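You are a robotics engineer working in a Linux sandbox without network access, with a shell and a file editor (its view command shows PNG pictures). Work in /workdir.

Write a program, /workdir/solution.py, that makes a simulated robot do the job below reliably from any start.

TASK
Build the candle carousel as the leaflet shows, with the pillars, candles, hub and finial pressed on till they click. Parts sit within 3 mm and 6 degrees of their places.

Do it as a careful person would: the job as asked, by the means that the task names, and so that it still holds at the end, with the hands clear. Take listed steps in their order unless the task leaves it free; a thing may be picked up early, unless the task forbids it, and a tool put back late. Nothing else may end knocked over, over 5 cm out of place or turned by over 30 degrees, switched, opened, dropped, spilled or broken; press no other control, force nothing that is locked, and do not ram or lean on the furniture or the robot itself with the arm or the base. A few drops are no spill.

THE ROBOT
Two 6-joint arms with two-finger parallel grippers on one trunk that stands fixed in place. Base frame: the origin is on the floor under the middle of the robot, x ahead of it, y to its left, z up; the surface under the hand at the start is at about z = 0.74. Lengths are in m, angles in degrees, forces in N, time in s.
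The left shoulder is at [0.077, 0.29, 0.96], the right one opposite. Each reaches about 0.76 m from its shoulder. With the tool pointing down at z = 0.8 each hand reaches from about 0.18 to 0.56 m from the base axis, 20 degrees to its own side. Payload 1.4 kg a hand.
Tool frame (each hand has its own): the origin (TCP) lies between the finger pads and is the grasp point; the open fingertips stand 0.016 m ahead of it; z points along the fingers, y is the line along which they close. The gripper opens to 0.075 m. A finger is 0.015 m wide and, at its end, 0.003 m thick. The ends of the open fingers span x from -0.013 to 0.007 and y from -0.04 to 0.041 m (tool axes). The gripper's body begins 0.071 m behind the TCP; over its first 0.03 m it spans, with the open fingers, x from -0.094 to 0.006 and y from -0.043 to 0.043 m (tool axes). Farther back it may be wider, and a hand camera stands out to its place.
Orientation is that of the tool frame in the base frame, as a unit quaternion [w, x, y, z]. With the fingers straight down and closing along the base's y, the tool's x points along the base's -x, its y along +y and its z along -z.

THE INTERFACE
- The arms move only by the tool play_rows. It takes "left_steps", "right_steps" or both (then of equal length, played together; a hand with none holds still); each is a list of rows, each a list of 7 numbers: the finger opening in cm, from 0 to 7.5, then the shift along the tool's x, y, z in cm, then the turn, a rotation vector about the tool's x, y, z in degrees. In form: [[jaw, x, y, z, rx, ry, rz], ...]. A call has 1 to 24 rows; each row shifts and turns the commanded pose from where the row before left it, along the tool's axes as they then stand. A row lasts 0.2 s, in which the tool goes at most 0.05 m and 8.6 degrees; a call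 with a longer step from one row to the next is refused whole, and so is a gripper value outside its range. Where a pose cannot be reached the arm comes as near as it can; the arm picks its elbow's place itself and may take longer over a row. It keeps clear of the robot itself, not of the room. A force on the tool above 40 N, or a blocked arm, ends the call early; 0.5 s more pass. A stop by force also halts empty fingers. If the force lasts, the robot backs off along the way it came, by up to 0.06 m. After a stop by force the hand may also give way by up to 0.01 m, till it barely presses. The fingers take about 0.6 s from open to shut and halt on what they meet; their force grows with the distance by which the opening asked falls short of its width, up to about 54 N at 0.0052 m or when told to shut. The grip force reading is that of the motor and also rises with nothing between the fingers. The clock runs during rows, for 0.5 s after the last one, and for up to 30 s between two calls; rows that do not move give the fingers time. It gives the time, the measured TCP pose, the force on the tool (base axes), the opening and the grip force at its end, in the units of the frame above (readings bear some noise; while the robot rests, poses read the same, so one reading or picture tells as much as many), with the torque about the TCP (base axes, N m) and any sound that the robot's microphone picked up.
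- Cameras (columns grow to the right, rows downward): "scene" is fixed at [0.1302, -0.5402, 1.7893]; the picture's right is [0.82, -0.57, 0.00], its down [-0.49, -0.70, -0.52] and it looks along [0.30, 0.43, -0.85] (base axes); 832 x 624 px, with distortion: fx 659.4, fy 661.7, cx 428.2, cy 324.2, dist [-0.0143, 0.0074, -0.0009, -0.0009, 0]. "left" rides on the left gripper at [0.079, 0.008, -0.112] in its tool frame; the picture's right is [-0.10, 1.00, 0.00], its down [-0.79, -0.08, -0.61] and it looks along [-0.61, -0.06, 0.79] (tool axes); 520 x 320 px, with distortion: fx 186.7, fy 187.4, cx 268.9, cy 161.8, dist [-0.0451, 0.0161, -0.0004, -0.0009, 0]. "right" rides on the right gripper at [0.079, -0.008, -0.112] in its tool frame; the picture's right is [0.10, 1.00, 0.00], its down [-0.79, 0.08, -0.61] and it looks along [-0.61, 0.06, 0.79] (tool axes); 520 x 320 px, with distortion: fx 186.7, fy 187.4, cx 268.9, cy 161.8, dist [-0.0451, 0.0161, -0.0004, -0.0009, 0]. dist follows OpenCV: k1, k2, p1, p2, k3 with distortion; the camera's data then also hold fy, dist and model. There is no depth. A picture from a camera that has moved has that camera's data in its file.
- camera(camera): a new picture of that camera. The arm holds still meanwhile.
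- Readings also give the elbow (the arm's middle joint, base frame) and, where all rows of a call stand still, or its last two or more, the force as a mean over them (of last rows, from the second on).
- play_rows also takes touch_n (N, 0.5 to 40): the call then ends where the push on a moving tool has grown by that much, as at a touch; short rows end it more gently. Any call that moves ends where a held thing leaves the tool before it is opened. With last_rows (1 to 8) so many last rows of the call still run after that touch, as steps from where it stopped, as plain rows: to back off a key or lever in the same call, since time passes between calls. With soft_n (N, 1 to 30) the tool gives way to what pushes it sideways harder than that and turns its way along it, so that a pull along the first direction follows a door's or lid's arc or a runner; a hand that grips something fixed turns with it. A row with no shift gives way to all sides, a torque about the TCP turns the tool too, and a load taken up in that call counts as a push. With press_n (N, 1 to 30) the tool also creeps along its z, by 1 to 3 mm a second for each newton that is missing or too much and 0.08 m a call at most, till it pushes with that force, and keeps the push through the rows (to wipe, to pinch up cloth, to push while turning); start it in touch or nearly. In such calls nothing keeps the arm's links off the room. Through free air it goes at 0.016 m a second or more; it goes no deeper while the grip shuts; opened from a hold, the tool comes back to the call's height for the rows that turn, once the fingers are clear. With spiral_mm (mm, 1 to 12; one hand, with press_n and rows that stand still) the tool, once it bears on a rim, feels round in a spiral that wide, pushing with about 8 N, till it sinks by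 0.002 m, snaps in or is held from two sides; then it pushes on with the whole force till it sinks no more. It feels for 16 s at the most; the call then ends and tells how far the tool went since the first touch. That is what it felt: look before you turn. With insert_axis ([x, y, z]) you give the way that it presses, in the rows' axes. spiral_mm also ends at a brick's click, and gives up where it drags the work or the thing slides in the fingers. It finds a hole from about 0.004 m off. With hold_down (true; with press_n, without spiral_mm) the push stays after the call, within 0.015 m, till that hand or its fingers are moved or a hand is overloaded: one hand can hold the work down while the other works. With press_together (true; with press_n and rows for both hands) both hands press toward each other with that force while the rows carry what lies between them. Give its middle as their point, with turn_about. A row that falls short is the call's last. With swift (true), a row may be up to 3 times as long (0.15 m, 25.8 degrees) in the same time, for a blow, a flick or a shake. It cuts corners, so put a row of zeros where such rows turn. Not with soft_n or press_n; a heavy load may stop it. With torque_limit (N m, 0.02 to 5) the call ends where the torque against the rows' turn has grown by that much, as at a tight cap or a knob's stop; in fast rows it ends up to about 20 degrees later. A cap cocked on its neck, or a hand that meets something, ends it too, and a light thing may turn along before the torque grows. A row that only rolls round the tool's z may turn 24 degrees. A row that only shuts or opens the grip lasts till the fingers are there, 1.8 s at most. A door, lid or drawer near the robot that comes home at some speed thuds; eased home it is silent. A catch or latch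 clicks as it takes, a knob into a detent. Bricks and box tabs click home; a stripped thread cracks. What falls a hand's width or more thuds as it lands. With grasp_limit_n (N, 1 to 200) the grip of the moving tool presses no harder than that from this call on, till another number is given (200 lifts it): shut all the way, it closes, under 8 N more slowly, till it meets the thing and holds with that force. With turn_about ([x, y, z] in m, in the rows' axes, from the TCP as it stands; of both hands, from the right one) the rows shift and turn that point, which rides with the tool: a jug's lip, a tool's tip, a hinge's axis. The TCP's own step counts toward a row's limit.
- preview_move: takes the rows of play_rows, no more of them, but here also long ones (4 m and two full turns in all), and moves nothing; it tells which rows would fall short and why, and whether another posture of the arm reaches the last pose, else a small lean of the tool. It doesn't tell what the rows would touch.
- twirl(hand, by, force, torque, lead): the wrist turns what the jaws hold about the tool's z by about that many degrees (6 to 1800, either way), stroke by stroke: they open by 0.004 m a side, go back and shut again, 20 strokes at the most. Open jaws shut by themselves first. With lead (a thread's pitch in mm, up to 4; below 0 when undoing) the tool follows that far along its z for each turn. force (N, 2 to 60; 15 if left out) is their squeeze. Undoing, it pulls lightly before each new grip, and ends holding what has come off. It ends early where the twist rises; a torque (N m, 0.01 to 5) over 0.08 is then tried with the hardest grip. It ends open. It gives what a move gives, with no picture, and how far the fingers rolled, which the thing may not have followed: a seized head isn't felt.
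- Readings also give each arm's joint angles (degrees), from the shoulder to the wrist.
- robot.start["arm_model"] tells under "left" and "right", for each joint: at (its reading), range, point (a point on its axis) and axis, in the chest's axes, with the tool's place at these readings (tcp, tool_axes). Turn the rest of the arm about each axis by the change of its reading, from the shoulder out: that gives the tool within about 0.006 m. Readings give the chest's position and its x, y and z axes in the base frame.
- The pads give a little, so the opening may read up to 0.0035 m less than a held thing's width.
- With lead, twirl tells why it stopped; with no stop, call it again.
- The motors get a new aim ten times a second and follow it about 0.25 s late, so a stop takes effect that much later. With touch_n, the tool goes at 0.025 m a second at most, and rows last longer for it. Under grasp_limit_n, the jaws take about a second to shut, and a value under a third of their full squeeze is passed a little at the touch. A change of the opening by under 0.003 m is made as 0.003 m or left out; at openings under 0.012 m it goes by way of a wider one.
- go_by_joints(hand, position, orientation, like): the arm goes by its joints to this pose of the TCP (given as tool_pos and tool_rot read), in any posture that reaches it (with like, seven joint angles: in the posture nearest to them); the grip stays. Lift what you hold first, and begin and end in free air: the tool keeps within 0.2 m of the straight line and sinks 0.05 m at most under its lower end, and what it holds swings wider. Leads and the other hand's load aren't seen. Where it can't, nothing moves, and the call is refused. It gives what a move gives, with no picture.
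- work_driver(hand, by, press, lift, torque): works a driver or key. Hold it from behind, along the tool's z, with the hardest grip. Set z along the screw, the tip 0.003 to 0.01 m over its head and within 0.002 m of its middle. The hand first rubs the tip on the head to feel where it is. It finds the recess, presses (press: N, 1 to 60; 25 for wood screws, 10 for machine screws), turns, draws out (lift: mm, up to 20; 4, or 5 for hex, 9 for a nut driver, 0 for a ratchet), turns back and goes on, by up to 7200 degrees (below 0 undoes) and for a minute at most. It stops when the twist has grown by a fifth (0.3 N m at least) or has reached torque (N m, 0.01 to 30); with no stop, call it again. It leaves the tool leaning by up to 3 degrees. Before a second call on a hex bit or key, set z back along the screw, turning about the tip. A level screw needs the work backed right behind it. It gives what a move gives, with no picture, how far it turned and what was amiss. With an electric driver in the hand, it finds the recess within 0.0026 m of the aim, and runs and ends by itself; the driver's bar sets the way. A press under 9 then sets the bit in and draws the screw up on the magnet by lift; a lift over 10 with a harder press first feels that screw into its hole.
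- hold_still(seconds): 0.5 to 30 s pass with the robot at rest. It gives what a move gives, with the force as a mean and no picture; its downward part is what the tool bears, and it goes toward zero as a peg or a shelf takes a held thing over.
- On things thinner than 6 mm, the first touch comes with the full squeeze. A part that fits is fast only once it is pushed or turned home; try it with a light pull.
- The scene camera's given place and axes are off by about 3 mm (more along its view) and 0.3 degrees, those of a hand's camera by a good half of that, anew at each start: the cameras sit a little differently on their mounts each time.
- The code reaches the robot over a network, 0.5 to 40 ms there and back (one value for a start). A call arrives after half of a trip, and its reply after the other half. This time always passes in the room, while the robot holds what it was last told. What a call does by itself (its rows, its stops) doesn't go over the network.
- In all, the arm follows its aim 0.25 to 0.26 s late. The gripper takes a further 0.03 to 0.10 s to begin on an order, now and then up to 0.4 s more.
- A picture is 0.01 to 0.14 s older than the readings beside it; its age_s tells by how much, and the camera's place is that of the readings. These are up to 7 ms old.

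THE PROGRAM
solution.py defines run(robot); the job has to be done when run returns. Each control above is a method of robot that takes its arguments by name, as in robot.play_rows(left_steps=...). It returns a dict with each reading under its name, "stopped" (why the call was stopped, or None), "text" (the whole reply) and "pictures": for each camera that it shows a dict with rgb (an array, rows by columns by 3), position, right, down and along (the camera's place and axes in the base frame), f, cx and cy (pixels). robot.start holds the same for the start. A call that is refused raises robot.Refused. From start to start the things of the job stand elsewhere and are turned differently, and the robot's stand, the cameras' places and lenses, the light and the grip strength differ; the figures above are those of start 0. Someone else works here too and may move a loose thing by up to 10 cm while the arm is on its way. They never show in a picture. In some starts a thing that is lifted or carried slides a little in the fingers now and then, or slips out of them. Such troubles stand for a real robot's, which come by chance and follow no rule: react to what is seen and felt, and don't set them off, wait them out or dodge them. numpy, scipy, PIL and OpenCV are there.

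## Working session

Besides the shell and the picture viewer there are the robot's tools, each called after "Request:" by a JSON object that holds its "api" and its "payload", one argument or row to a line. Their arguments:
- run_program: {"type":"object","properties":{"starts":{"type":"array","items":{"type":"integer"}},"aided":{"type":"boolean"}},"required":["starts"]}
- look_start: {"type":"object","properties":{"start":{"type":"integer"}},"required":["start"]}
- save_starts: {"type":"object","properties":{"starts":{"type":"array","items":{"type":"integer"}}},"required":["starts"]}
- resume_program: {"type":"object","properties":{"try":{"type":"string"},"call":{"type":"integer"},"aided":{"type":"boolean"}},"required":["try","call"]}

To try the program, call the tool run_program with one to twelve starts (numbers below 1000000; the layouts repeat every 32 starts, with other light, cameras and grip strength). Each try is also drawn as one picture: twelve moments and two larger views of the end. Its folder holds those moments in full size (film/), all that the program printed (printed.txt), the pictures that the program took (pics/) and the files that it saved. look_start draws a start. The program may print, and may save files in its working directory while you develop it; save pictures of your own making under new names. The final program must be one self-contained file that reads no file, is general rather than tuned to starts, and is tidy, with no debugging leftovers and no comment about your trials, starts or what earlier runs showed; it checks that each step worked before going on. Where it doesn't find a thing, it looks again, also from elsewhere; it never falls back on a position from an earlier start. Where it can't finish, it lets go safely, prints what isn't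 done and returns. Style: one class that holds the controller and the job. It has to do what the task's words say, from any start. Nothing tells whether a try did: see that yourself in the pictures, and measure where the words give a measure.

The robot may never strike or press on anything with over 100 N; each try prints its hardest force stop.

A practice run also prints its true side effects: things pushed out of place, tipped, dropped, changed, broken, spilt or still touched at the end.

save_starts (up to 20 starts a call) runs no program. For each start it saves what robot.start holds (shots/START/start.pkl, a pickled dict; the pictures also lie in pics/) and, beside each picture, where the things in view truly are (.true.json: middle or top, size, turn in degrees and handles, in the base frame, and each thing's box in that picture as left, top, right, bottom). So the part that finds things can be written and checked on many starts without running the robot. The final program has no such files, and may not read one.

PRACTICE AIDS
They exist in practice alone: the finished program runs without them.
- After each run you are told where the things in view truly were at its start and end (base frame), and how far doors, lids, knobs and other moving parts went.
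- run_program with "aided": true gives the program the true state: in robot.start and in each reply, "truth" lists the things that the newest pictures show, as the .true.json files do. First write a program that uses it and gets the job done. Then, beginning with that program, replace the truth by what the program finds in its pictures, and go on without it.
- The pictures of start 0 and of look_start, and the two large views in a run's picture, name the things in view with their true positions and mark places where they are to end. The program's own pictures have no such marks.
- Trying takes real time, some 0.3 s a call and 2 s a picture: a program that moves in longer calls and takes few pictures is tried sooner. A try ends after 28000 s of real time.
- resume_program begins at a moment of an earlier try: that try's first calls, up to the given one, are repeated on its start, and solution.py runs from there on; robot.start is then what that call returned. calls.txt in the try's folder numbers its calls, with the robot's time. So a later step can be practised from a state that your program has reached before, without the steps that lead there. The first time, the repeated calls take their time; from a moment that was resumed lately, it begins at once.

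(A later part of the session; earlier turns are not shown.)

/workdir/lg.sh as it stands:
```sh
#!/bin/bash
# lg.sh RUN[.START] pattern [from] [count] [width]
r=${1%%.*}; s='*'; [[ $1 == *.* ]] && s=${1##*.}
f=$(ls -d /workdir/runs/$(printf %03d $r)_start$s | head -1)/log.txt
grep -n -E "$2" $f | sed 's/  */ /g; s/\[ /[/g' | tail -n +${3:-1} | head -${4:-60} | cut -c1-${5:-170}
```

```bash
cd /workdir; grep -h "vane" runs/064*/log.txt runs/070*/log.txt | grep MOVE | sed 's/array//' | awk '{ $1=""; print }' | grep table | cut -c1-190
```

```text
 MOVE vane left cost 10.0 from [463.9 601. 751.7] to table [341.7 50. 752.3] grip [8. 0. 5.4] [ 0. 0.5 -0.9] askew [-0. -0.9 -0.5]
 MOVE vane left cost 13.8 from [585.3 362.1 760.7] to table [345.4 131.9 847.5] grip [22. 0. 5.4] [ 0.7 -0.5 0.5] askew turns 0.026 [-0.2 -0.8 -0.5]
 MOVE vane left cost 8.4 from [580. 362.9 751.2] to table [374.9 513. 752.3] grip [7. 0. 5.4] [ 0.4 0.6 -0.7] askew turns 0.026 [0. 0.8 0.7]
 MOVE vane left cost 8.4 from [379.5 512.4 752.5] to table [341.7 50. 752.3] grip [8. 0. 5.4] [ 0.2 -0. -1. ] [-0. -1. 0.]
 MOVE vane left cost 10.8 from [469.7 602.8 759.2] to table [365.6 140. 835.7] grip [22. 0. 5.4] [ 0.8 -0.5 0.3] askew turns 0.075 [-0.3 -0.8 -0.4]
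 MOVE vane left cost 11.5 from [463.5 601. 752.8] to table [579.1 531.2 752.3] grip [8. 0. 5.4] [-0.5 0.4 -0.8] askew [-0. -0.9 -0.5]
 MOVE vane right cost 6.7 from [300.6 -8.2 752.3] to table [ 592.8 -335.1 752.3] grip [8. 0. 5.4] [ 0.5 0. -0.9] [0. 1. 0.]
 MOVE vane left cost 16.0 from [592.2 410.3 751. ] to table [383.1 513. 752.3] grip [8. 0. 5.4] [ 0.2 0. -1. ] [0. 1. 0.]
 MOVE vane left cost 12.5 from [585.5 359.2 752.4] to table [470.9 439.5 752.3] grip [8. 0. 5.4] [ 0.3 -0. -0.9] [-0. -1. 0.]
 MOVE vane left cost 19.5 from [420.6 519.1 751.3] to table [562.5 473.5 752.3] grip [8. 0. 5.4] [ 0. 0.5 -0.9] askew [0. 0.9 0.5]
 MOVE vane left cost 19.1 from [381.8 413.1 752.7] to table [607.9 475.7 752.3] grip [8. 0. 5.4] [ 0.2 0. -1. ] [0. 1. 0.]
 MOVE vane left cost 11.7 from [600.9 473.4 752.8] to table [599. 517.9 752.3] grip [8. 0. 5.4] [-0.2 0. -1. ] [-0. -1. 0.]
 MOVE vane left cost 9.7 from [445.1 348. 759.6] to table [441.1 526.5 752.3] grip [8. 0. 5.4] [ 0. 0.5 -0.9] askew [0. 0.9 0.5]
 MOVE vane left cost 13.5 from [663.2 219. 745.7] to table [441.1 526.5 752.3] grip [22. 0. 5.4] [ 0.2 0.9 -0.3] askew turns 0.075 [-1. 0.2 -0.1]
 MOVE vane left cost 13.1 from [658.3 209.1 746. ] to table [441.1 526.5 752.3] grip [22. 0. 5.4] [ 0.3 0.8 -0.4] askew turns 0.075 [-0.9 0.4 0.2]
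 MOVE vane left cost 20.9 from [664.1 209.3 755.1] to table [299.7 131.9 847.5] grip [22. 0. 5.4] [ 0.6 -0.8 0.2] askew turns 0.075 [-0.7 -0.6 -0.3]
 MOVE vane left cost 22.9 from [663.5 209. 754. ] to table [299.7 131.9 847.5] grip [22. 0. 5.4] [ 0.6 -0.8 0.3] askew turns 0.075 [-0.7 -0.6 -0.3]
 MOVE vane left cost 10.4 from [529.3 332.7 752.5] to table [295.3 50. 752.3] grip [8. 0. 5.4] [ 0.2 0.5 -0.8] askew [-0. -0.9 -0.5]
 MOVE vane right cost 9.4 from [595.6 118.4 751.5] to table [ 421. -437.9 752.3] grip [8. 0. 5.4] [-0.6 0.4 -0.7] askew [-0. -0.9 -0.5]
 MOVE vane left cost 11.0 from [537.7 221.3 752. ] to table [459. 526.5 752.3] grip [8. 0. 5.4] [ 0.5 0. -0.9] [0. 1. 0.]
 MOVE vane left cost 15.7 from [797.5 359.6 752.1] to table [445. 549.6 752.6] grip [8. 0. 5.4] [ 0.2 -0.5 -0.8] askew [ 0. 0.9 -0.5]
 MOVE vane left cost 44.5 from [407.9 232. 751.7] to table [ 578.6 -134. 847.5] grip [22. 0. 5.4] [ 0.4 -0.7 0.6] askew turns 0.045 [0.2 0.7 0.6]
 MOVE vane left cost 11.7 from [356.5 284.7 754.8] to table [423.7 545.3 752.3] grip [34. 0. 5.4] [ 0. 0.5 -0.9] askew [0. 0.9 0.5]
 MOVE vane left cost 9.6 from [708.5 434.5 753.6] to table [408. 542. 752.3] grip [7. 0. 5.4] [-0.5 0.8 -0.4] askew turns 0.045 [-0.3 -0.6 -0.8]
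 MOVE vane left cost 10.2 from [410.7 708.1 753. ] to table [377.7 542. 752.3] grip [8. 0. 5.4] [ 0.3 0.5 -0.8] askew [-0. -0.9 -0.5]
 MOVE vane left cost 10.5 from [410.7 708.1 753. ] to table [377.7 542. 752.3] grip [24. 0. 5.4] [ 0.3 0.5 -0.8] askew [-0. -0.9 -0.5]
 MOVE vane left cost 10.8 from [410.7 708.1 753. ] to table [395.6 545.3 752.3] grip [8. 0. 5.4] [ 0.6 0.4 -0.7] askew [0. 0.9 0.5]
 MOVE vane left cost 11.0 from [410.7 708.2 752.9] to table [280.8 140. 752.3] grip [24. 0. 5.4] [ 0.6 0.4 -0.7] askew [-0. -0.9 -0.5]
 MOVE vane left cost 11.7 from [602.8 360.4 750.8] to table [571.6 531.2 752.3] grip [8. 0. 5.4] [-0.5 0.4 -0.8] askew [-0. -0.9 -0.5]
 MOVE vane left cost 9.8 from [443.7 371.9 759. ] to table [346.3 50. 752.3] grip [8. 0. 5.4] [ 0.2 -0. -1. ] [-0. -1. 0.]
 MOVE vane left cost 11.5 from [390.6 216.1 764.9] to table [469.3 463.2 752.3] grip [24. 0. 5.4] [ 0. 0. -1.] [0. 1. 0.]
 MOVE vane left cost 12.4 from [539.9 367.3 764.7] to table [448.9 434.2 752.3] grip [24. 0. 5.4] [ 0.3 0. -0.9] [0. 1. 0.]
 MOVE vane left cost 12.0 from [754. 427.9 751.6] to table [598.6 517.9 752.3] grip [8. 0. 5.4] [-0.6 0. -0.8] [-0. -1. 0.]
 MOVE vane left cost 20.5 from [771.4 424.6 751.3] to table [454.9 504.6 752.3] grip [22. 0. 5.4] [ 0.2 0.9 -0.2] askew turns 0.026 [0. 0.2 1. ]
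 MOVE vane left cost 12.1 from [468.6 448.5 752.7] to table [448.9 434.2 752.3] grip [8. 0. 5.4] [ 0.3 0.2 -0.9] askew turns [0. 1. 0.3]
 MOVE vane left cost 11.6 from [674.6 232.5 751.1] to ('table', ([597.9, 517.9, 752.3])) grip [8. 0. 5.4] [-0.5 0.4 -0.8] askew [-0. -0.9 -0.5]
 MOVE vane left cost 10.6 from [384.6 517.2 751.3] to ('table', ([464.2, 463.2, 752.3])) grip [8. 0. 5.4] [ 0. 0. -1.] [0. 1. 0.]
 MOVE vane left cost 42.8 from [675.4 227.1 761.8] to ('table', ([578.4, 531.2, 753.9])) grip [22. 0. 5.4] [-0.4 -0.5 0.8] askew turns 0.075 [-0.2 0.8 0.5]
 MOVE vane left cost 17.0 from [674.1 232.4 751.4] to ('table', ([ 369.4, -115.7, 752.3])) grip [8. 0. 5.4] [-0.5 0.4 -0.8] askew [-0. -0.9 -0.5]
 MOVE vane right cost 11.8 from [572.2 -77.6 753.9] to ('table', ([ 465.2, -437.9, 847.5])) grip [22. 0. 5.4] [ 0.7 -0.4 0.6] askew turns 0.075 [-0. -0.8 -0.5]
 MOVE vane right cost 15.7 from [534.4 28.7 764.8] to ('table', ([ 600.3, -323.2, 752.3])) grip [7. 0. 5.4] [-0.4 -0.4 -0.8] askew turns 0.026 [ 0.2 -0.9 0.4]
 MOVE vane right cost 10.8 from [574.2 -84.4 746.5] to ('table', ([313.5, 220.6, 752.6])) grip [8. 0. 5.4] [ 0.8 0.3 -0.6] askew [0. 0.9 0.5]
 MOVE vane left cost 10.6 from [356.2 374.7 759.8] to ('table', ([396.2, 504.6, 752.3])) grip [66. 0. 5.4] [ 0.2 0.5 -0.8] askew turns 0.075 [0.2 0.8 0.5]
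 MOVE vane left cost 10.3 from [432.2 312.7 759.8] to ('table', ([471.8, 463.2, 752.3])) grip [24. 0. 5.4] [ 0. 0.5 -0.9] askew [0. 0.9 0.5]
 MOVE vane left cost 11.2 from [705.7 229.4 751.8] to ('table', ([580.5, 531.2, 752.3])) grip [8. 0. 5.4] [ 0. 0. -1.] [-0. -1. 0.]
 MOVE vane left cost 13.6 from [291.6 253. 745.5] to ('table', ([471.8, 463.2, 752.3])) grip [8. 0. 5.4] [ 0. 0.5 -0.9] askew [0. 0.9 0.5]
 MOVE vane left cost 10.3 from [277.9 284.9 752.8] to ('table', ([332.4, 50. , 752.3])) grip [8. 0. 5.4] [ 0.2 0.5 -0.8] askew [-0. -0.9 -0.5]
 MOVE vane left cost 10.9 from [174.3 341.7 750.9] to ('table', ([375.2, 460.3, 752.6])) grip [24. 0. 5.4] [ 0.2 0. -1. ] [0. 1. 0.]
 MOVE vane left cost 11.8 from [416.1 408.1 752.4] to ('table', ([447.1, 136.3, 752.3])) grip [8. 0. 5.4] [ 0. 0.5 -0.9] askew [0. 0.9 0.5]
 MOVE vane left cost 11.1 from [594.3 237.1 751.5] to ('table', ([341.7, 50. , 752.3])) grip [8. 0. 5.4] [ 0.3 0.5 -0.8] askew [-0. -0.9 -0.5]
 MOVE vane left cost 13.8 from [710.1 298.2 751.5] to ('table', ([357.5, 91.7, 752.3])) grip [8. 0. 5.4] [ 0.8 0.3 -0.6] askew [0. 0.9 0.5]
 MOVE vane left cost 11.8 from [438.6 460.8 752.9] to ('table', ([403.6, 68.1, 752.3])) grip [8. 0. 5.4] [ 0.2 0.5 -0.8] askew [0. 0.9 0.5]
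 MOVE vane left cost 11.8 from [458.9 423.4 752.4] to ('table', ([403.6, 68.1, 752.3])) grip [8. 0. 5.4] [ 0.2 0.5 -0.8] askew [0. 0.9 0.5]
 MOVE vane left cost 10.5 from [457.1 429.3 758. ] to ('table', ([345.4, 131.9, 847.5])) grip [22. 0. 5.4] [ 0.8 -0.1 0.5] askew turns 0.075 [ 0.2 -0.8 -0.5]
 MOVE vane left cost 11.9 from [449.3 504.4 752.1] to ('table', ([403.6, 68.1, 752.3])) grip [8. 0. 5.4] [ 0.2 0.5 -0.8] askew [0. 0.9 0.5]
 MOVE vane left cost 11.8 from [439.4 459. 753.7] to ('table', ([403.6, 68.1, 752.3])) grip [8. 0. 5.4] [ 0.2 0.5 -0.8] askew [0. 0.9 0.5]
 MOVE vane left cost 11.7 from [424.4 435.5 752.8] to ('table', ([357.5, 91.7, 752.3])) grip [8. 0. 5.4] [ 0. 0.5 -0.9] askew [0. 0.9 0.5]
 MOVE vane left cost 11.9 from [439.2 460.7 752.7] to ('table', ([357.5, 91.7, 752.3])) grip [8. 0. 5.4] [ 0. 0.5 -0.9] askew [0. 0.9 0.5]
 MOVE vane left cost 10.1 from [439.1 467.6 757.8] to ('table', ([345.4, 131.9, 847.5])) grip [22. 0. 5.4] [ 0.8 -0.2 0.5] askew turns 0.075 [ 0.1 -0.8 -0.5]
 MOVE vane right cost 9.6 from [597.4 114.8 750.8] to ('table', ([ 421. , -437.9, 752.3])) grip [8. 0. 5.4] [-0.6 0.4 -0.7] askew [-0. -0.9 -0.5]
 MOVE vane right cost 9.7 from [590.8 115.7 752.1] to ('table', ([ 550.3, -127.5, 752.3])) grip [24. 0. 5.4] [-0.6 0.4 -0.7] askew [-0. -0.9 -0.5]
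```

```bash
cd /workdir; ./lg.sh 70.220 '' 590 215 220
```

```text
590:[1027] STEP finial
591:[1027] LOOK 186 scene moved [0. 0. -0. -0. 0. -0.] 1.01s pill 0.25/16
592:[1027] MOVE finial right cost 11.2 from [549.4 -213.7 748. ] to ('table', array([449.2, -255.9, 747.8])) grip [0. 0. 20.] [1. 0. 0.2] [0. 1. 0.]
593:[1045] LOOK 187 right moved [-1.4 -1.8 0.1 -0.1 -0. -0.2] 0.32s 
594:[1045] confirm finial 0.89/56 True [0. -0. -0.] [0.1 0. 0. ]
595:[1048] LOOK 188 right moved [-0.6 0.3 0.4 -0.1 0.1 0.2] 0.26s 
596:[1053] shut 17.4 18.6 [1.1 0.9 1. ]
597:[1055] LOOK 189 right moved [-0.6 -0.7 -1.2 -0.2 0.1 -0.1] 0.38s fini 0.80/50
598:[1055] load 0.80/50
599:[1059] LOOK 190 right moved [-0.5 0.5 0.1 0. -0. -0.1] 0.93s fini 0.75/51
600:[1059] load 0.75/51
601:[1059] LOOK 191 scene moved [0. 0. 0. -0. 0. -0.] 1.01s bloc 0.08/24
602:[1059] DOUBT block 0.08/24 -0.05 1.00 [339.8 -441.1 740.1]
603:[1065] LOOK 192 right moved [-0.3 0.1 -0.4 -0.1 -0. -0.1] 0.58s 
604:[1065] RELEASED finial 0.93/57 [-0.2 -1.7 0.5] tilt 0.7
605:
606:[1065] CHECKPOINT c787 call 787 real 1190 robot 693
607:[1065] STEP finial
608:[1065] LOOK 193 scene moved [0. -0. 0. 0. 0. 0.] 0.69s pill 0.54/16 hub 0.53/57 bloc 0.26/43
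609:[1065] DOUBT block 0.26/43 -0.02 1.00 [339.7 -441.1 740.1]
610:[1065] MOVE finial right cost 4.2 from [449.9 -257.4 748. ] to ('hub', array([438.5, -0.8, 960.2])) grip [0. 0. 21.] [0.9 0. -0.3] [0. 1. 0.]
611:[1065] TROUBLE out of the right arm's reach
612:
613:[1065] CHECKPOINT c789 call 789 real 1192 robot 694
614:[1065] STEP finial
615:[1065] LOOK 194 scene moved [0. -0. 0. 0. 0. 0.] 2.80s pill 0.53/16 hub 0.53/57 bloc 0.27/43
616:[1065] DOUBT block 0.27/43 -0.04 1.00 [339.7 -441.1 740.1]
617:[1065] MOVE finial right cost 6.1 from [449.9 -257.3 747.9] to ('hub', array([438.5, -0.8, 960.2])) grip [0. 0. 20.] [0.9 0. -0.3] [0. 1. 0.]
618:[1065] TROUBLE out of the right arm's reach
619:
620:[1065] CHECKPOINT c791 call 791 real 1199 robot 696
621:[1065] STEP finial
622:[1065] LOOK 195 scene moved [0. -0. 0. 0. 0. 0.] 0.82s pill 0.54/16 hub 0.54/57 bloc 0.26/44
623:[1065] DOUBT block 0.26/44 -0.03 1.00 [339.7 -441.1 740.1]
624:[1065] MOVE finial right cost 6.2 from [449.8 -257.3 747.9] to ('hub', array([438.5, -0.8, 960.2])) grip [0. 0. 20.] [0.9 0. -0.3] [0. 1. 0.]
625:[1065] TROUBLE out of the right arm's reach
626:
627:[1065] CHECKPOINT c793 call 793 real 1203 robot 698
628:[1065] STEP finial
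629:[1065] LOOK 196 scene moved [0. -0. 0. 0. 0. 0.] 0.79s pill 0.54/16 hub 0.53/57 bloc 0.27/43
630:[1065] DOUBT block 0.27/43 -0.04 1.00 [339.7 -441.1 740.1]
631:[1065] MOVE finial right cost 7.1 from [449.8 -257.2 747.9] to ('hub', array([438.5, -0.8, 960.2])) grip [0. 0. 21.] [0.9 0. -0.3] [0. 1. 0.]
632:[1065] TROUBLE out of the right arm's reach
633:
634:[1065] CHECKPOINT c795 call 795 real 1212 robot 700
635:[1065] STEP finial
636:[1065] LOOK 197 scene moved [0. -0. 0. 0. 0. 0.] 0.75s pill 0.54/16 hub 0.54/57 bloc 0.28/44
637:[1065] DOUBT block 0.28/44 -0.04 1.00 [339.7 -441.1 740.1]
638:[1065] MOVE finial right cost 9.1 from [449.8 -257.2 747.9] to ('hub', array([438.5, -0.8, 960.2])) grip [0. 0. 20.] [0.9 0. -0.3] [0. 1. 0.]
639:[1065] TROUBLE out of the right arm's reach
640:
641:[1065] CHECKPOINT c797 call 797 real 1231 robot 704
642:[1065] STEP finial
643:[1065] LOOK 198 scene moved [0. -0. 0. 0. 0. 0.] 1.00s pill 0.54/16 hub 0.53/56 bloc 0.28/44
644:[1065] DOUBT block 0.28/44 -0.04 1.00 [339.7 -441.1 740.1]
645:[1065] MOVE finial right cost 9.2 from [449.8 -257.2 747.9] to ('hub', array([438.5, -0.8, 960.1])) grip [0. 0. 20.] [0.9 0. -0.3] [0. 1. 0.]
646:[1065] TROUBLE out of the right arm's reach
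647:
648:[1065] CHECKPOINT c799 call 799 real 1253 robot 707
649:[1065] STEP finial
650:[1065] LOOK 199 scene moved [0. -0. 0. 0. 0. 0.] 2.51s pill 0.54/16 bloc 0.29/45
651:[1065] DOUBT block 0.29/45 -0.04 1.00 [339.6 -441.1 740.1]
652:[1065] MOVE finial right cost 10.1 from [449.7 -257.1 747.9] to ('hub', array([438.5, -0.8, 960.1])) grip [0. 0. 21.] [0.9 0. -0.3] [0. 1. 0.]
653:[1065] TROUBLE out of the right arm's reach
654:
655:[1065] CHECKPOINT c801 call 801 real 1280 robot 711
656:[1065] STEP finial
657:[1065] LOOK 200 scene moved [0. -0. 0. 0. 0. 0.] 2.06s bloc 0.29/45
658:[1065] DOUBT block 0.29/45 -0.03 1.00 [339.6 -441.1 740.1]
659:[1065] MOVE finial right cost 11.3 from [449.7 -257.1 747.9] to ('table', array([244.3, 50. , 747.8])) grip [0. 0. 20.] [1. 0. -0.] [0. 1. 0.]
660:[1117] LOOK 201 right moved [-0.2 -0.2 0.7 -0. -0.3 -0.1] 0.93s 
661:[1117] confirm finial 0.88/53 True [-0. -0. 0.] [0. -0. -0.2]
662:[1119] LOOK 202 right moved [-0.1 -0.7 0.1 0.1 0.1 -0. ] 0.55s 
663:[1121] shut 17.4 18.6 [0.5 -0.8 -0.4]
664:[1123] LOOK 203 right moved [-0.2 0. -0.4 -0.1 -0.1 -0. ] 0.32s fini 0.80/47
665:[1123] load 0.80/47
666:[1131] LOOK 204 right moved [-0.7 0. 1. -0.2 0.1 0.2] 0.33s fini 0.87/46
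667:[1131] load 0.87/46
668:[1131] LOOK 205 scene moved [0. -0. 0. 0. 0. 0.] 0.99s pill 0.53/16 tree 0.54/43 hub 0.54/56
669:[1137] LOOK 206 right moved [-1.1 0.1 -0.5 -0.1 0.3 0.2] 0.45s 
670:[1137] RELEASED finial 0.85/53 [0.1 -0.9 2.7] tilt 0.7
671:
672:[1137] CHECKPOINT c820 call 820 real 1321 robot 733
673:[1137] STEP finial
674:[1137] LOOK 207 scene moved [0. -0. 0. 0. 0. 0.] 0.69s hub 0.53/56
675:[1137] MOVE finial right cost 5.4 from [245.3 52.7 747.9] to ('hub', array([438.5, -0.8, 960. ])) grip [0. 0. 21.] [0.9 0. -0.3] [0. 1. 0.]
676:[1143] play r 4 {'firm': True} at [271.3 143.8 806.3] w 31.5 right hand out of reach, approached as far as the arm can: row 4 (row 4: joint 4 at its end (1 is at the shoulder); short by 0.012 m and 1.0 degrees)
677:[1143] TROUBLE the right arm has met something
678:
679:[1143] CHECKPOINT c824 call 824 real 1326 robot 736
680:[1143] STEP finial
681:[1143] LOOK 208 scene moved [0. -0. 0. 0. 0. 0.] 1.41s pill 0.41/17 tree 0.44/43
682:[1143] POKE vane -15 cost 0.2
683:[1163] play r 34 at [270.8 145. 822.9] w 31.5 right hand out of reach, approached as far as the arm can: row 2 (row 2: joint 4 at its end (1 is at the shoulder); short by 0.01 m and 1.0 degrees)
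684:[1165] play r 30 at [273. 148.7 846.3] w 31.5 right hand out of reach, approached as far as the arm can: row 2 (row 2: joint 4 at its end (1 is at the shoulder); short by 0.01 m and 0.0 degrees)
685:[1170] play r 30 at [474.6 -225.9 1165.2] w 31.5 right hand out of reach, approached as far as the arm can: row 19 (row 19: joint 4 at its end (1 is at the shoulder); short by 0.034 m and 6.0 degrees)
686:[1170] TROUBLE the right arm falls short
687:
688:[1170] CHECKPOINT c829 call 829 real 1364 robot 745
689:[1170] STEP finial
690:[1170] LOOK 209 scene moved [0. -0. 0. 0. 0. 0.] 0.60s 
691:[1170] POKE vane -15 cost 0.2
692:[1192] TROUBLE the right arm has met something
693:
694:[1192] CHECKPOINT c833 call 833 real 1399 robot 754
695:[1192] STEP finial
696:[1192] LOOK 210 scene moved [0. -0. 0. 0. 0. 0.] 2.09s hub 0.54/56
697:[1192] POKE vane -15 cost 0.2
698:[1216] play r 6 {'firm': True} at [230. -604.7 1233.3] w 0.0 right hand out of reach, approached as far as the arm can: row 4 (row 4: joint 4 at its end (1 is at the shoulder); short by 0.013 m and 1.0 degrees)
699:[1216] TROUBLE the right arm has met something
700:
701:[1216] CHECKPOINT c837 call 837 real 1438 robot 762
702:[1216] STEP finial
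703:[1216] LOOK 211 scene moved [0. -0. 0. 0. 0. 0.] 0.98s hub 0.54/56
704:[1216] POKE vane -15 cost 0.2
705:[1240] LOOK 212 left moved [0.3 0.7 0.3 0.2 0.1 0.1] 0.71s hub 0.54/78 fing 0.21/52 fing 0.38/49
706:[1247] pick turntable [0. 0. 0. 0. 0. 3.] 0 180 441
707:[1247] LOOK 213 left moved [-0.8 -0.8 0.4 -0.1 0. -0.2] 0.78s fing 0.24/52 fing 0.35/48
708:
709:[1247] CHECKPOINT c847 call 847 real 1479 robot 776
710:[1247] STEP finial
711:[1247] LOOK 214 scene moved [0. 0. -0. -0. 0. -0.] 0.71s hub 0.51/57
712:[1247] MOVE finial right cost 6.7 from [245.4 52.5 748. ] to ('hub', array([438.6, -1.1, 960.2])) grip [0. 0. 20.] [1. 0. -0.2] [0. 1. 0.]
713:[1262] TROUBLE no clear way for the right arm
714:
715:[1262] CHECKPOINT c850 call 850 real 1501 robot 781
716:[1262] STEP finial
717:[1262] LOOK 215 scene moved [0. -0. -0. 0. 0. 0.] 0.92s hub 0.46/57
718:[1262] MOVE finial right cost 7.7 from [245.4 52.5 748. ] to ('hub', array([438.6, -1. , 960.2])) grip [0. 0. 21.] [1. 0. -0.2] [0. 1. 0.]
719:[1282] TROUBLE the right arm has met something
720:
721:[1282] CHECKPOINT c855 call 855 real 1520 robot 790
722:[1282] STEP finial
723:[1282] LOOK 216 scene moved [0. -0. 0. 0. 0. 0.] 1.79s hub 0.44/57
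724:[1282] MOVE finial right cost 9.7 from [245.4 52.5 748. ] to ('hub', array([438.7, -1.1, 960.2])) grip [0. 0. 20.] [1. 0. -0.2] [0. 1. 0.]
725:[1295] play r 6 {'firm': True} at [264. 156.8 844.5] w 33.0 right hand out of reach, approached as far as the arm can: row 5 (row 5: joint 4 at its end (1 is at the shoulder); short by 0.012 m and 0.0 degrees)
726:[1295] TROUBLE the right arm has met something
727:
728:[1295] CHECKPOINT c859 call 859 real 1545 robot 798
729:[1295] STEP finial
730:[1295] LOOK 217 scene moved [0. -0. 0. 0. 0. 0.] 1.44s tree 0.54/26 hub 0.41/57
731:[1295] MOVE finial left cost 9.9 from [245.4 52.5 748. ] to ('table', array([275.2, 522.6, 747.8])) grip [0. 0. 20.] [-1. 0. 0.2] [0. 1. 0.]
732:[1304] play r 37 at [219.5 165.8 871.2] w 33.0 right hand out of reach, approached as far as the arm can: row 4 (row 4: joint 4 at its end (1 is at the shoulder); short by 0.021 m and 2.0 degrees)
733:[1305] play r 31 at [249.7 175.2 911.2] w 33.0 right hand out of reach, approached as far as the arm can: row 3 (row 3: joint 4 at its end (1 is at the shoulder); short by 0.011 m and 1.0 degrees)
734:[1306] play r 27 at [258.2 173.7 929.9] w 33.0 right hand out of reach, approached as far as the arm can: row 2 (row 2: joint 4 at its end (1 is at the shoulder); short by 0.011 m and 1.0 degrees)
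735:[1306] TROUBLE the right arm falls short
736:
737:[1306] CHECKPOINT c864 call 864 real 1565 robot 803
738:[1306] STEP finial
739:[1306] LOOK 218 scene moved [0. -0. 0. 0. 0. -0.] 0.50s hub 0.37/56
740:[1306] MOVE finial left cost 10.5 from [245.4 52.5 748. ] to ('table', array([275.2, 522.6, 747.8])) grip [0. 0. 20.] [-0.9 0. -0.5] [0. 1. 0.]
741:[1314] play r 27 at [271.1 161.3 945.8] w 33.0 right hand out of reach, approached as far as the arm can: row 2 (row 2: joint 4 at its end (1 is at the shoulder); short by 0.01 m and 1.0 degrees)
742:[1315] play r 26 at [275.4 154.3 955.5] w 33.0 right hand out of reach, approached as far as the arm can: row 2 (row 2: joint 4 at its end (1 is at the shoulder); short by 0.02 m and 2.0 degrees)
743:[1316] play r 24 at [284.3 123.9 983.8] w 33.0 right hand out of reach, approached as far as the arm can: row 3 (row 3: joint 4 at its end (1 is at the shoulder); short by 0.03 m and 4.0 degrees)
744:[1316] TROUBLE the right arm falls short
745:
746:[1316] CHECKPOINT c869 call 869 real 1576 robot 808
747:[1316] STEP finial
748:[1316] LOOK 219 scene moved [0. -0. 0. 0. 0. 0.] 0.51s hub 0.46/55
749:[1316] MOVE finial left cost 10.5 from [245.4 52.5 748. ] to ('table', array([275.2, 522.6, 747.8])) grip [0. 0. 20.] [-0.9 0. 0.5] [0. 1. 0.]
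750:[1327] play r 27 at [504.1 -126.8 1081.9] w 33.0 right hand out of reach, approached as far as the arm can: row 12 (row 12: joint 4 at its end (1 is at the shoulder); short by 0.023 m and 3.0 degrees)
751:[1328] play r 18 at [518.6 -190.3 1103.6] w 33.0 right hand out of reach, approached as far as the arm can: row 4 (row 4: joint 4 at its end (1 is at the shoulder); short by 0.029 m and 4.0 degrees)
752:[1330] play r 16 at [513.2 -281.3 1121.5] w 33.0 right hand out of reach, approached as far as the arm can: row 4 (row 4: joint 4 at its end (1 is at the shoulder); short by 0.01 m and 1.0 degrees)
753:[1330] TROUBLE the right arm falls short
754:
755:[1330] CHECKPOINT c874 call 874 real 1590 robot 814
756:[1330] STEP finial
757:[1330] LOOK 220 scene moved [0. -0. 0. 0. 0. 0.] 0.46s hub 0.45/55 bloc 0.53/51
758:[1330] DOUBT block 0.53/51 0.10 1.00 [339.7 -441.1 740.1]
759:[1330] MOVE finial right cost 10.6 from [245.4 52.5 748. ] to ('hub', array([438.7, -1.1, 960.2])) grip [0. 0. 21.] [1. 0. -0.2] [0. 1. 0.]
760:[1339] play r 22 at [484.8 -207.2 1120.5] w 33.0 right hand out of reach, approached as far as the arm can: row 4 (row 4: joint 4 at its end (1 is at the shoulder); short by 0.02 m and 3.0 degrees)
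761:[1343] play r 22 at [160.3 64.7 873.3] w 33.0 right hand out of reach, approached as far as the arm can: row 20 (row 20: the arm would meet the robot's body; short by 0.025 m and 2.0 degrees)
762:[1346] LOOK 221 right moved [-0.3 1.1 0.7 0. 0.2 0.1] 0.38s 
763:[1346] confirm finial 0.80/48 True [-0.1 -0.1 -0. ] [-0.1 0. -0.1]
764:[1348] LOOK 222 right moved [-0. -0.4 0. -0.2 0.2 -0. ] 0.64s 
765:[1349] shut 17.7 18.6 [-0. -1.6 -1. ]
766:[1351] LOOK 223 right moved [-0.3 0.6 -0.4 0.1 0.2 0.1] 0.50s cand 0.54/38 fini 0.74/39
767:[1351] load 0.74/39
768:[1361] LOOK 224 right moved [1.7 -0.1 1.6 0.2 -0.1 -0.3] 0.23s fini 0.53/42
769:[1361] load 0.53/42
770:[1361] LOOK 225 scene moved [-0. 0. -0. -0. -0. 0.] 0.80s hub 0.48/50 bloc 0.26/100
771:[1361] DOUBT block 0.26/100 0.20 1.00 [339.7 -441.1 740. ]
772:[1364] LOOK 226 right moved [0. -0.2 -0. -0.2 -0. -0.1] 0.39s vane 0.41/109 fini 0.53/43
773:[1364] load 0.53/43
774:[1375] down 16 -0.4,0.5,2.4/0.0 -0.6,0.2,1.6/0.0 -0.9,1.0,0.6/0.0 -0.6,0.5,0.4/0.0 0.2,-0.7,-2.3/0.4 0.1,0.1,-4.7/0.2 0.5,0.3,-6.5/0.1 0.9,0.6,-6.6/0.1 1.0,0.4,-7.0/0.5
775:[1375] home [0.8 0.5 4.5] [0.2 -0.8 0.2] soft 7.8
776:[1379] push 14 [1.1 -0. 1.9] 0
777:[1384] push 18 [-0.1 1.4 0.6] 0
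778:[1389] push 22 [0. 0.8 -0.3] 0
779:[1394] push 26 [-0.5 0.2 -1. ] 0
780:[1397] high 3.4
781:[1397] pick finial [0. 0. 0. 0. 0. 0.] 0 0 0
782:[1397] LOOK 227 right moved [0.3 0.4 -0.4 0.2 0.2 -0.1] 0.80s vane 0.46/132 fini 0.49/20 fing 0.31/97
783:[1397] RELEASED finial 0.49/20 [0.1 -0. -0.4] tilt 0.5
784:
785:[1397] CHECKPOINT c913 call 913 real 1672 robot 876
786:[1397] STEP None
787:[1397] LOOK 228 scene moved [-0. -0. 0. 0. 0. 0.] 0.72s hub 0.34/44 fini 0.44/27 bloc 0.27/74
788:[1397] DOUBT block 0.27/74 0.13 1.00 [339.7 -441.1 740.1]
789:[1397] REPRESS finial [438.7 -1.1 959.2] 7 0 1 -0.4
790:[1409] LOOK 229 left moved [0.6 0.6 0.4 0. -0.2 -0. ] 0.55s hub 0.54/54 yoke 0.45/170 fini 0.33/37
791:[1409] confirm finial 0.33/37 True [-0.3 -0.1 0.3] [0.1 -0.2 -0.1]
792:[1411] LOOK 230 left moved [-0.1 0. 0.3 -0. -0.1 -0. ] 1.09s yoke 0.39/179 fini 0.31/44
793:[1418] shut 17.7 18.6 [0.1 0.1 -1. ]
794:[1418] home [0.2 0.1 0.3] [0.1 0.5 -0. ] soft 5.4
795:[1423] play l 23 {'firm': True} at [431.1 4.4 987.5] w 17.7 heard: snap
796:[1423] push 18 [-0.3 0.1 -1.3] 1
797:[1424] play l 1 {'firm': True} at [432.1 3.6 988.2] w 31.5 heard: pop, pop
798:[1425] play l 4 at [415.1 15.5 1017.9] w 31.5 heard: snap, snap
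799:[1425] LOOK 231 left moved [-0.1 -0.6 -0.2 -0.2 -0.1 -0.2] 0.74s pill 0.49/29 hub 0.54/54 yoke 0.39/178 fini 0.48/38
800:[1425] RELEASED finial 0.48/38 [0. 0. 1.] tilt 0.2
801:
802:[1425] CHECKPOINT c931 call 931 real 1699 robot 900
803:[1425] STEP None
804:[1425] LOOK 232 scene moved [0. -0. -0. 0. 0. 0.] 0.87s cand 0.53/17 yoke 0.38/44
```

```bash
cd /workdir; cat src/a2_kinematics.py src/e_body.py; sed -n 800,835p runs/070_start220/calls.txt | cut -c1-250
```

```text
from a_geometry import *
# ---------------------------------------------------------------- arm kinematics

SIDE = {"left": -1, "right": 1}
SHOULDER = np.array([0.0201, 0, 0.0409])                    # from the first joint
UPPER_ARM, FOREARM, WRIST_LINK = 0.264, np.array([0.245, 0, 0.06]), 0.0741
WRIST_TO_TCP = np.array([0.0441, 0, 0.1663])                # tool axes
FLANGE_TO_TOOL = np.array([[0, 0, 1], [0, 1, 0], [-1, 0, 0.0]])
JOINT_RANGE = np.array([(-110, 110), (-30, 118), (2, 175), (-88, 88), (2, 178), (-118, 118)]) * DEG


def linkage(arm, q):
    """Points and axes of the six joints, and the tool's pose, for an array of joint angles."""
    side, q = SIDE[arm.name], np.moveaxis(q, -1, 0)
    turret = about(Z, side * q[0])
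    upper = turret @ about(Y, q[1])
    fore = upper @ about(Y, q[2] - math.pi / 2)
    link = fore @ about(Y, q[3])
    wrist = link @ about(Z, -side * (q[4] - math.pi / 2))
    tool = wrist @ about(X, side * q[5]) @ FLANGE_TO_TOOL
    shoulder = arm.foot + turret @ SHOULDER
    elbow = shoulder + UPPER_ARM * upper[..., 2]
    knuckle = elbow + fore @ FOREARM
    centre = knuckle + WRIST_LINK * link[..., 0]
    points = np.stack([arm.foot + 0 * centre, shoulder, elbow, knuckle, centre, centre], -2)
    axes = np.stack([side * turret[..., 2], *[turret[..., 1]] * 3, -side * link[..., 2], side * wrist[..., 0]], -2)
    return points, axes, pose(centre + tool @ WRIST_TO_TCP, tool)


def joints_for(arm, T):
    """Joint angles for an array of tool poses, and how far (rad) they stay from limits and full stretch."""
    side = SIDE[arm.name]
    centre = T[..., :3, 3] - T[..., :3, :3] @ WRIST_TO_TCP - arm.foot
    heading = np.arctan2(centre[..., 1], centre[..., 0])
    M = about(Z, -heading) @ T[..., :3, :3] @ FLANGE_TO_TOOL.T
    pitch, swivel = np.arctan2(-M[..., 2, 0], M[..., 0, 0]), np.arcsin(np.clip(M[..., 1, 0], -1, 1))
    roll = np.arctan2(-M[..., 1, 2], M[..., 1, 1])
    out = np.hypot(centre[..., 0], centre[..., 1]) - SHOULDER[0] - WRIST_LINK * np.cos(pitch)
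    up = centre[..., 2] - SHOULDER[2] + WRIST_LINK * np.sin(pitch)
    length, kink = np.linalg.norm(FOREARM), math.atan2(FOREARM[2], FOREARM[0])
    cosine = (out ** 2 + up ** 2 - UPPER_ARM ** 2 - length ** 2) / (2 * UPPER_ARM * length)
    bend = np.arccos(np.clip(cosine, -1, 1))
    q2 = np.arctan2(out, up) - np.arctan2(length * np.sin(bend), UPPER_ARM + length * np.cos(bend))
    q3 = bend + kink
    q = np.stack([side * heading, q2, q3, pitch - q2 - q3 + math.pi / 2, math.pi / 2 - side * swivel, side * roll], -1)
    room = np.minimum(q - JOINT_RANGE[:, 0], JOINT_RANGE[:, 1] - q).min(-1)
    return q, np.minimum(room, np.where(cosine < 1, 0.5 * (bend - 12 * DEG), -cosine))


# The readings miss joint offsets, sag under the arm's weight, offsets of tool and foot, and a passing slack.
LINK_MASSES = ((2, 0.65), (3, 0.6), (4, 0.35), (5, 0.7))     # the joint at which each lies, kg
SAG = np.array([0, 0, 0.5, 1.0]) * DEG                      # per N m, joints 2 to 5
SLACK = np.r_[[0.7 * MM] * 3, [0.25 * DEG] * 3]
ARM_SPREAD = np.r_[np.array([1, 1, 1, 2.5, 2.5, 2.5]) * DEG, np.array([0.15, 0.2, 1, 1.5]) * DEG,
                   [1.5 * MM] * 3, [0.5 * DEG] * 3, [5 * MM] * 3, [0.4 * DEG] * 3, SLACK]


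def error_basis(arm, q):
    """How each of the errors above nudges the tool at these joint angles."""
    points, axes, T = linkage(arm, q)
    tcp, R = T[..., :3, 3], T[..., :3, :3]
    jacobian = np.concatenate([np.cross(axes, tcp[..., None, :] - points), axes], -1).swapaxes(-1, -2)
    centres = np.concatenate([points[..., :5, :], (tcp - R @ [0.044, 0, 0.1])[..., None, :]], -2)
    torque = sum((np.cross(centres[..., at, None, :] - points, -9.81 * mass * Z) * axes).sum(-1) * (np.arange(6) < at)
                 for at, mass in LINK_MASSES)
    tool, foot, same = (np.tile(np.eye(6), q.shape[:-1] + (1, 1)) for _ in range(3))
    tool[..., :3, :3] = tool[..., 3:, 3:] = R
    foot[..., :3, 3:] = -skew(tcp - arm.foot)
    return np.concatenate([jacobian, (jacobian * torque[..., None, :])[..., 1:5], tool, foot, same], -1)


def reading_for(arm, T):
    """What the arm reads when its tool truly has the poses T."""
    reading = T
    for _ in range(2):
        reading = nudged(T, -error_basis(arm, joints_for(arm, reading)[0]) @ arm.hand.error)
    return reading


GIVE = np.array([0.75, 0.75, 0.75, 6.3, 6.3, 6.3]) * DEG     # of the soft joints, per N m


def straining(arm, tool, point, force):
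    """The commands under which the soft arm, its tool truly at this pose, bears straight down at a point."""
    points, axes, _ = linkage(arm, joints_for(arm, tool)[0])
    torques = np.multiply.outer(force, np.cross(point - points, axes)[:, 2])
    return linkage(arm, joints_for(arm, reading_for(arm, tool))[0] + torques * GIVE)[2]


def softness(arm, q):
    """How far the command has to lead the tool for each newton that it bears down with."""
    points, axes, T = linkage(arm, q)
    return np.cross(T[..., None, :3, 3] - points, axes)[..., 2] ** 2 @ GIVE


def tool_pose(reply, name):
    return pose(reply[name + "_tool_pos"], Rotation.from_quat(np.roll(reply[name + "_tool_rot"], -1)).as_matrix())
from d2_detect import *
# ---------------------------------------------------------------- the robot's body and its clearance

# Sections of a finger in mm: z, the range of x, and how far its faces lie outside the jaw's gap.
FINGER = np.array([(16, -6.3, 3.8, 0, 3.3), (-5, -22.4, 3, 0, 7.3), (-53.5, -76, 7.8, 4.9, 21), (-72, -90, 8, 5, 23)])
TRUNK = make_shape([cone for y in (-300, 300) for cone in lathe([(858, 50), (990, 50)], DARK, (60, y))],
                   [box(-100, 173, -444, 444, 804, 858, DARK)], 100)
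TRUNK_SHAPE = make_shape([], [box(-100, 159, -444, 444, 804, 858, DARK)], 100)     # as far as it hides things
FAR = 0.04      # a clearance that counts as free


def finger_shape(sign):
    rings = [[(x0, sign * inner, z), (x1, sign * inner, z), (x1, sign * outer, z), (x0, sign * outer, z)]
             for z, x0, x1, inner, outer in FINGER]
    return make_shape([], [(np.array(b + a), DARK) for a, b in zip(rings, rings[1:])], 2)


def finger_balls():
    """Balls (x, y, z, radius) that fill the finger on the +y side of a shut gripper."""
    balls = []
    for z in (14.3, 10, 5, -1, -8, -17, -28, -42, -60):
        x0, x1, inner, outer = (np.interp(-z, -FINGER[:, 0], column) for column in FINGER.T[1:])
        radius = (outer - inner) / 2
        count = round((x1 - x0) / (2 * radius + 3)) + 1
        balls += [(x, inner + radius, z, radius) for x in np.linspace(x0 + radius, x1 - radius, count)]
    return np.array(balls + [(-84, 14, -66, 16)]) * MM


FINGER_SHAPES = [finger_shape(1), finger_shape(-1)]
PALM_SHAPE = make_shape([], [box(-94, 6, -43, 43, -100, -64, DARK)], 4)
FINGER_BALLS = finger_balls()
HAND_BALLS = np.array([(x, y, -84, 22) for x in (-82, -57, -32, -8) for y in (-33, -11, 11, 33)]
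                      + [(-44, 0, z, 36) for z in (-115, -145, -175)]
                      + [(x, 0, -122, 14) for x in (0, 20, 40, 60)] + [(85, 0, -120, 27)]) * MM


def finger_pair(opening):
    finger = FINGER_BALLS + [0, opening / 2, 0, 0]
    return np.vstack([finger, finger * [1, -1, 1, 1]])


def hand_balls(opening):
    return np.vstack([finger_pair(opening), HAND_BALLS])


def load_balls(load):
    """Balls on the edges of a held thing, in tool axes."""
    points = outline_points(load.shape, X)[0]
    points = points[np.unique((points / (7 * MM)).round(), axis=0, return_index=True)[1]]
    return np.c_[apply(load.local, points), np.full(len(points), 2 * MM)]


def body_balls(arm, q, balls):
    """Centres (posture by ball) and radii of the balls that ride on the tool and of those on the links."""
    points, axes, T = linkage(arm, q)
    shoulder, elbow, knuckle, centre = (points[:, k] for k in (1, 2, 3, 4))
    links = [(elbow + share * (shoulder - elbow), 55) for share in (0, 0.3)]
    links += [(knuckle + share * (elbow - knuckle), 50) for share in (0, 0.25, 0.5, 0.75)]
    motor = -0.055 * SIDE[arm.name] * axes[:, 4]
    links += [(centre + motor, 42), ((centre + knuckle) / 2 + motor, 42)]
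    riding = balls[:, :3] @ T[:, :3, :3].transpose(0, 2, 1) + T[:, None, :3, 3]
    return (np.concatenate([riding, np.stack([p for p, _ in links], 1)], 1),
            np.r_[balls[:, 3], [r * MM for _, r in links]])


def distance(shape, points):
    """How far points in its own frame lie outside a shape (an underestimate near sharp corners)."""
    best = np.full(len(points), np.inf)
    radial = {}
    for x, y, z0, z1, r0, r1, material in shape.cones:
        if material != HOLE:
            if (x, y) not in radial:
                radial[x, y] = np.hypot(points[:, 0] - x, points[:, 1] - y)
            level = np.clip(points[:, 2], z0, z1)
            out, over = radial[x, y] - r0 - (r1 - r0) * (level - z0) / (z1 - z0), np.abs(points[:, 2] - level)
            best = np.minimum(best, np.where(over > 0, np.hypot(np.maximum(out, 0), over), np.maximum(out, level - z1)))
    for planes in shape.planes[shape.hull_material != HOLE]:
        best = np.minimum(best, (points @ planes[:, :3].T + planes[:, 3]).max(1))
    return best


def clearance(centres, radii, solids, bulk_weight=1.0):
    """For each posture, the least gap (up to FAR) between its balls and the table or the (shape, pose) pairs.

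    The gaps of the big balls, which model the robot roughly, may be made to count for less.
    """
    gaps = np.minimum(centres[..., 2] - TABLE_Z - radii, FAR)
    flat, radii = centres.reshape(-1, 3), np.broadcast_to(radii, gaps.shape).ravel()
    gaps, xs = gaps.ravel(), np.ascontiguousarray(flat.T)
    for shape, T in solids:
        outline = apply(T, shape.edge_points)
        low, high = outline.min(0) - FAR, outline.max(0) + FAR
        near = np.flatnonzero((xs[2] - radii < high[2]) & (np.abs(2 * xs[1] - low[1] - high[1])
                                                          < high[1] - low[1] + 2 * radii))
        near = near[np.abs(2 * xs[0, near] - low[0] - high[0]) < high[0] - low[0] + 2 * radii[near]]
        if len(near):
            gaps[near] = np.minimum(gaps[near], distance(shape, apply(inv(T), flat[near])) - radii[near])
    gaps = np.where((radii > 15 * MM) & (gaps < FAR), bulk_weight * gaps, gaps)
    return gaps.reshape(centres.shape[:2]).min(1)


PARKED = np.array([-55, -5, 75, 65, 90, 0]) * DEG
BULK = np.array([(0, 0, -10, 50), (-45, 0, -65, 75), (-44, 0, -150, 45), (85, 0, -120, 35)]) * MM


def stride_for(room):
    return np.clip(0.008 + 0.9 * room, 0.01, 0.042)


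def posture_path(arm, corners):
    """Postures along straight lines in joint space, and a length in which the tool's turn counts too."""
    q = np.vstack([corners[0]] + [np.linspace(a, b, math.ceil(np.abs((b - a) * LEVERS).sum() / 0.025) + 2)[1:]
                                  for a, b in zip(corners, corners[1:])])
    T = linkage(arm, q)[2]
    turns = np.linalg.norm(np.diff(T[:, :3, :3], axis=0), axis=(1, 2)) / math.sqrt(2)
    steps = np.maximum(np.linalg.norm(np.diff(T[:, :3, 3], axis=0), axis=1), 0.3 * turns)
    return q, np.r_[0, np.cumsum(np.maximum(steps, 0.2 * np.abs(np.diff(q, axis=0)).max(1)) + 1e-6)]


LEVERS = np.array([0.5, 0.4, 0.35, 0.2, 0.15, 0.1])


def via_postures(arm, start, goal, rng):
    """Batches of ever more roundabout choices of postures to pass between two poses."""
    def within_reach(*tools):
        q, slack = joints_for(arm, np.array(tools))
        return [list(q)] if slack.min() > 3 * DEG else []

    def lifted(T, height, back):
        return raised(T, height) @ pose(-back * Z)

    plans = [[]]
    for top in (0, 0.87, 0.95, 1.02):
        for back in (0, 0.06):
            plans += within_reach(*(lifted(T, max(0.03, top - T[2, 3] - back), back) for T in (start, goal)))
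    yield plans
    ends = joints_for(arm, np.array([start, goal]))[0]
    for _ in range(8):
        plans = []
        for _ in range(40):
            aside = [pose(polar(*rng.uniform(0, (0.14 * rng.integers(2), 6.3, 0.02)))) @ T for T in (start, goal)]
            out, back = (sum(within_reach(T) + within_reach(lifted(T, *rng.uniform(0, (0.2, 0.1)))), []) for T in aside)
            middle = ends[0] + rng.random(6) * (ends[1] - ends[0]) + rng.normal(0, 12 * DEG, 6)
            middle[1:3] += rng.random() * (PARKED[1:3] - middle[1:3])
            middle = np.clip(middle, JOINT_RANGE[:, 0] + 8 * DEG, JOINT_RANGE[:, 1] - 8 * DEG)
            plans.append(out + [middle] * rng.integers(2) + back[::-1])
        yield plans
800 1098.4 s hold_still
801 1098.4 s camera
802 1107.9 s hold_still
803 1107.9 s camera
804 1116.8 s play_rows
805 1116.8 s camera
806 1119.0 s play_rows
807 1119.0 s camera
808 1120.1 s play_rows
809 1121.0 s play_rows
810 1122.8 s play_rows
811 1122.8 s camera
812 1129.1 s play_rows
813 1131.0 s play_rows
814 1131.0 s camera
815 1131.3 s camera
816 1133.5 s play_rows
817 1134.6 s play_rows
818 1135.6 s play_rows
819 1136.9 s play_rows
820 1136.9 s camera
821 1138.2 s hold_still
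822 1138.2 s camera
823 1141.9 s play_rows
824 1143.2 s play_rows
825 1144.3 s hold_still
826 1144.3 s camera
827 1163.3 s play_rows
828 1164.7 s play_rows
829 1169.9 s play_rows
830 1170.9 s hold_still
831 1170.9 s camera
832 1191.0 s play_rows
833 1192.5 s play_rows
834 1193.5 s hold_still
835 1193.6 s camera
```

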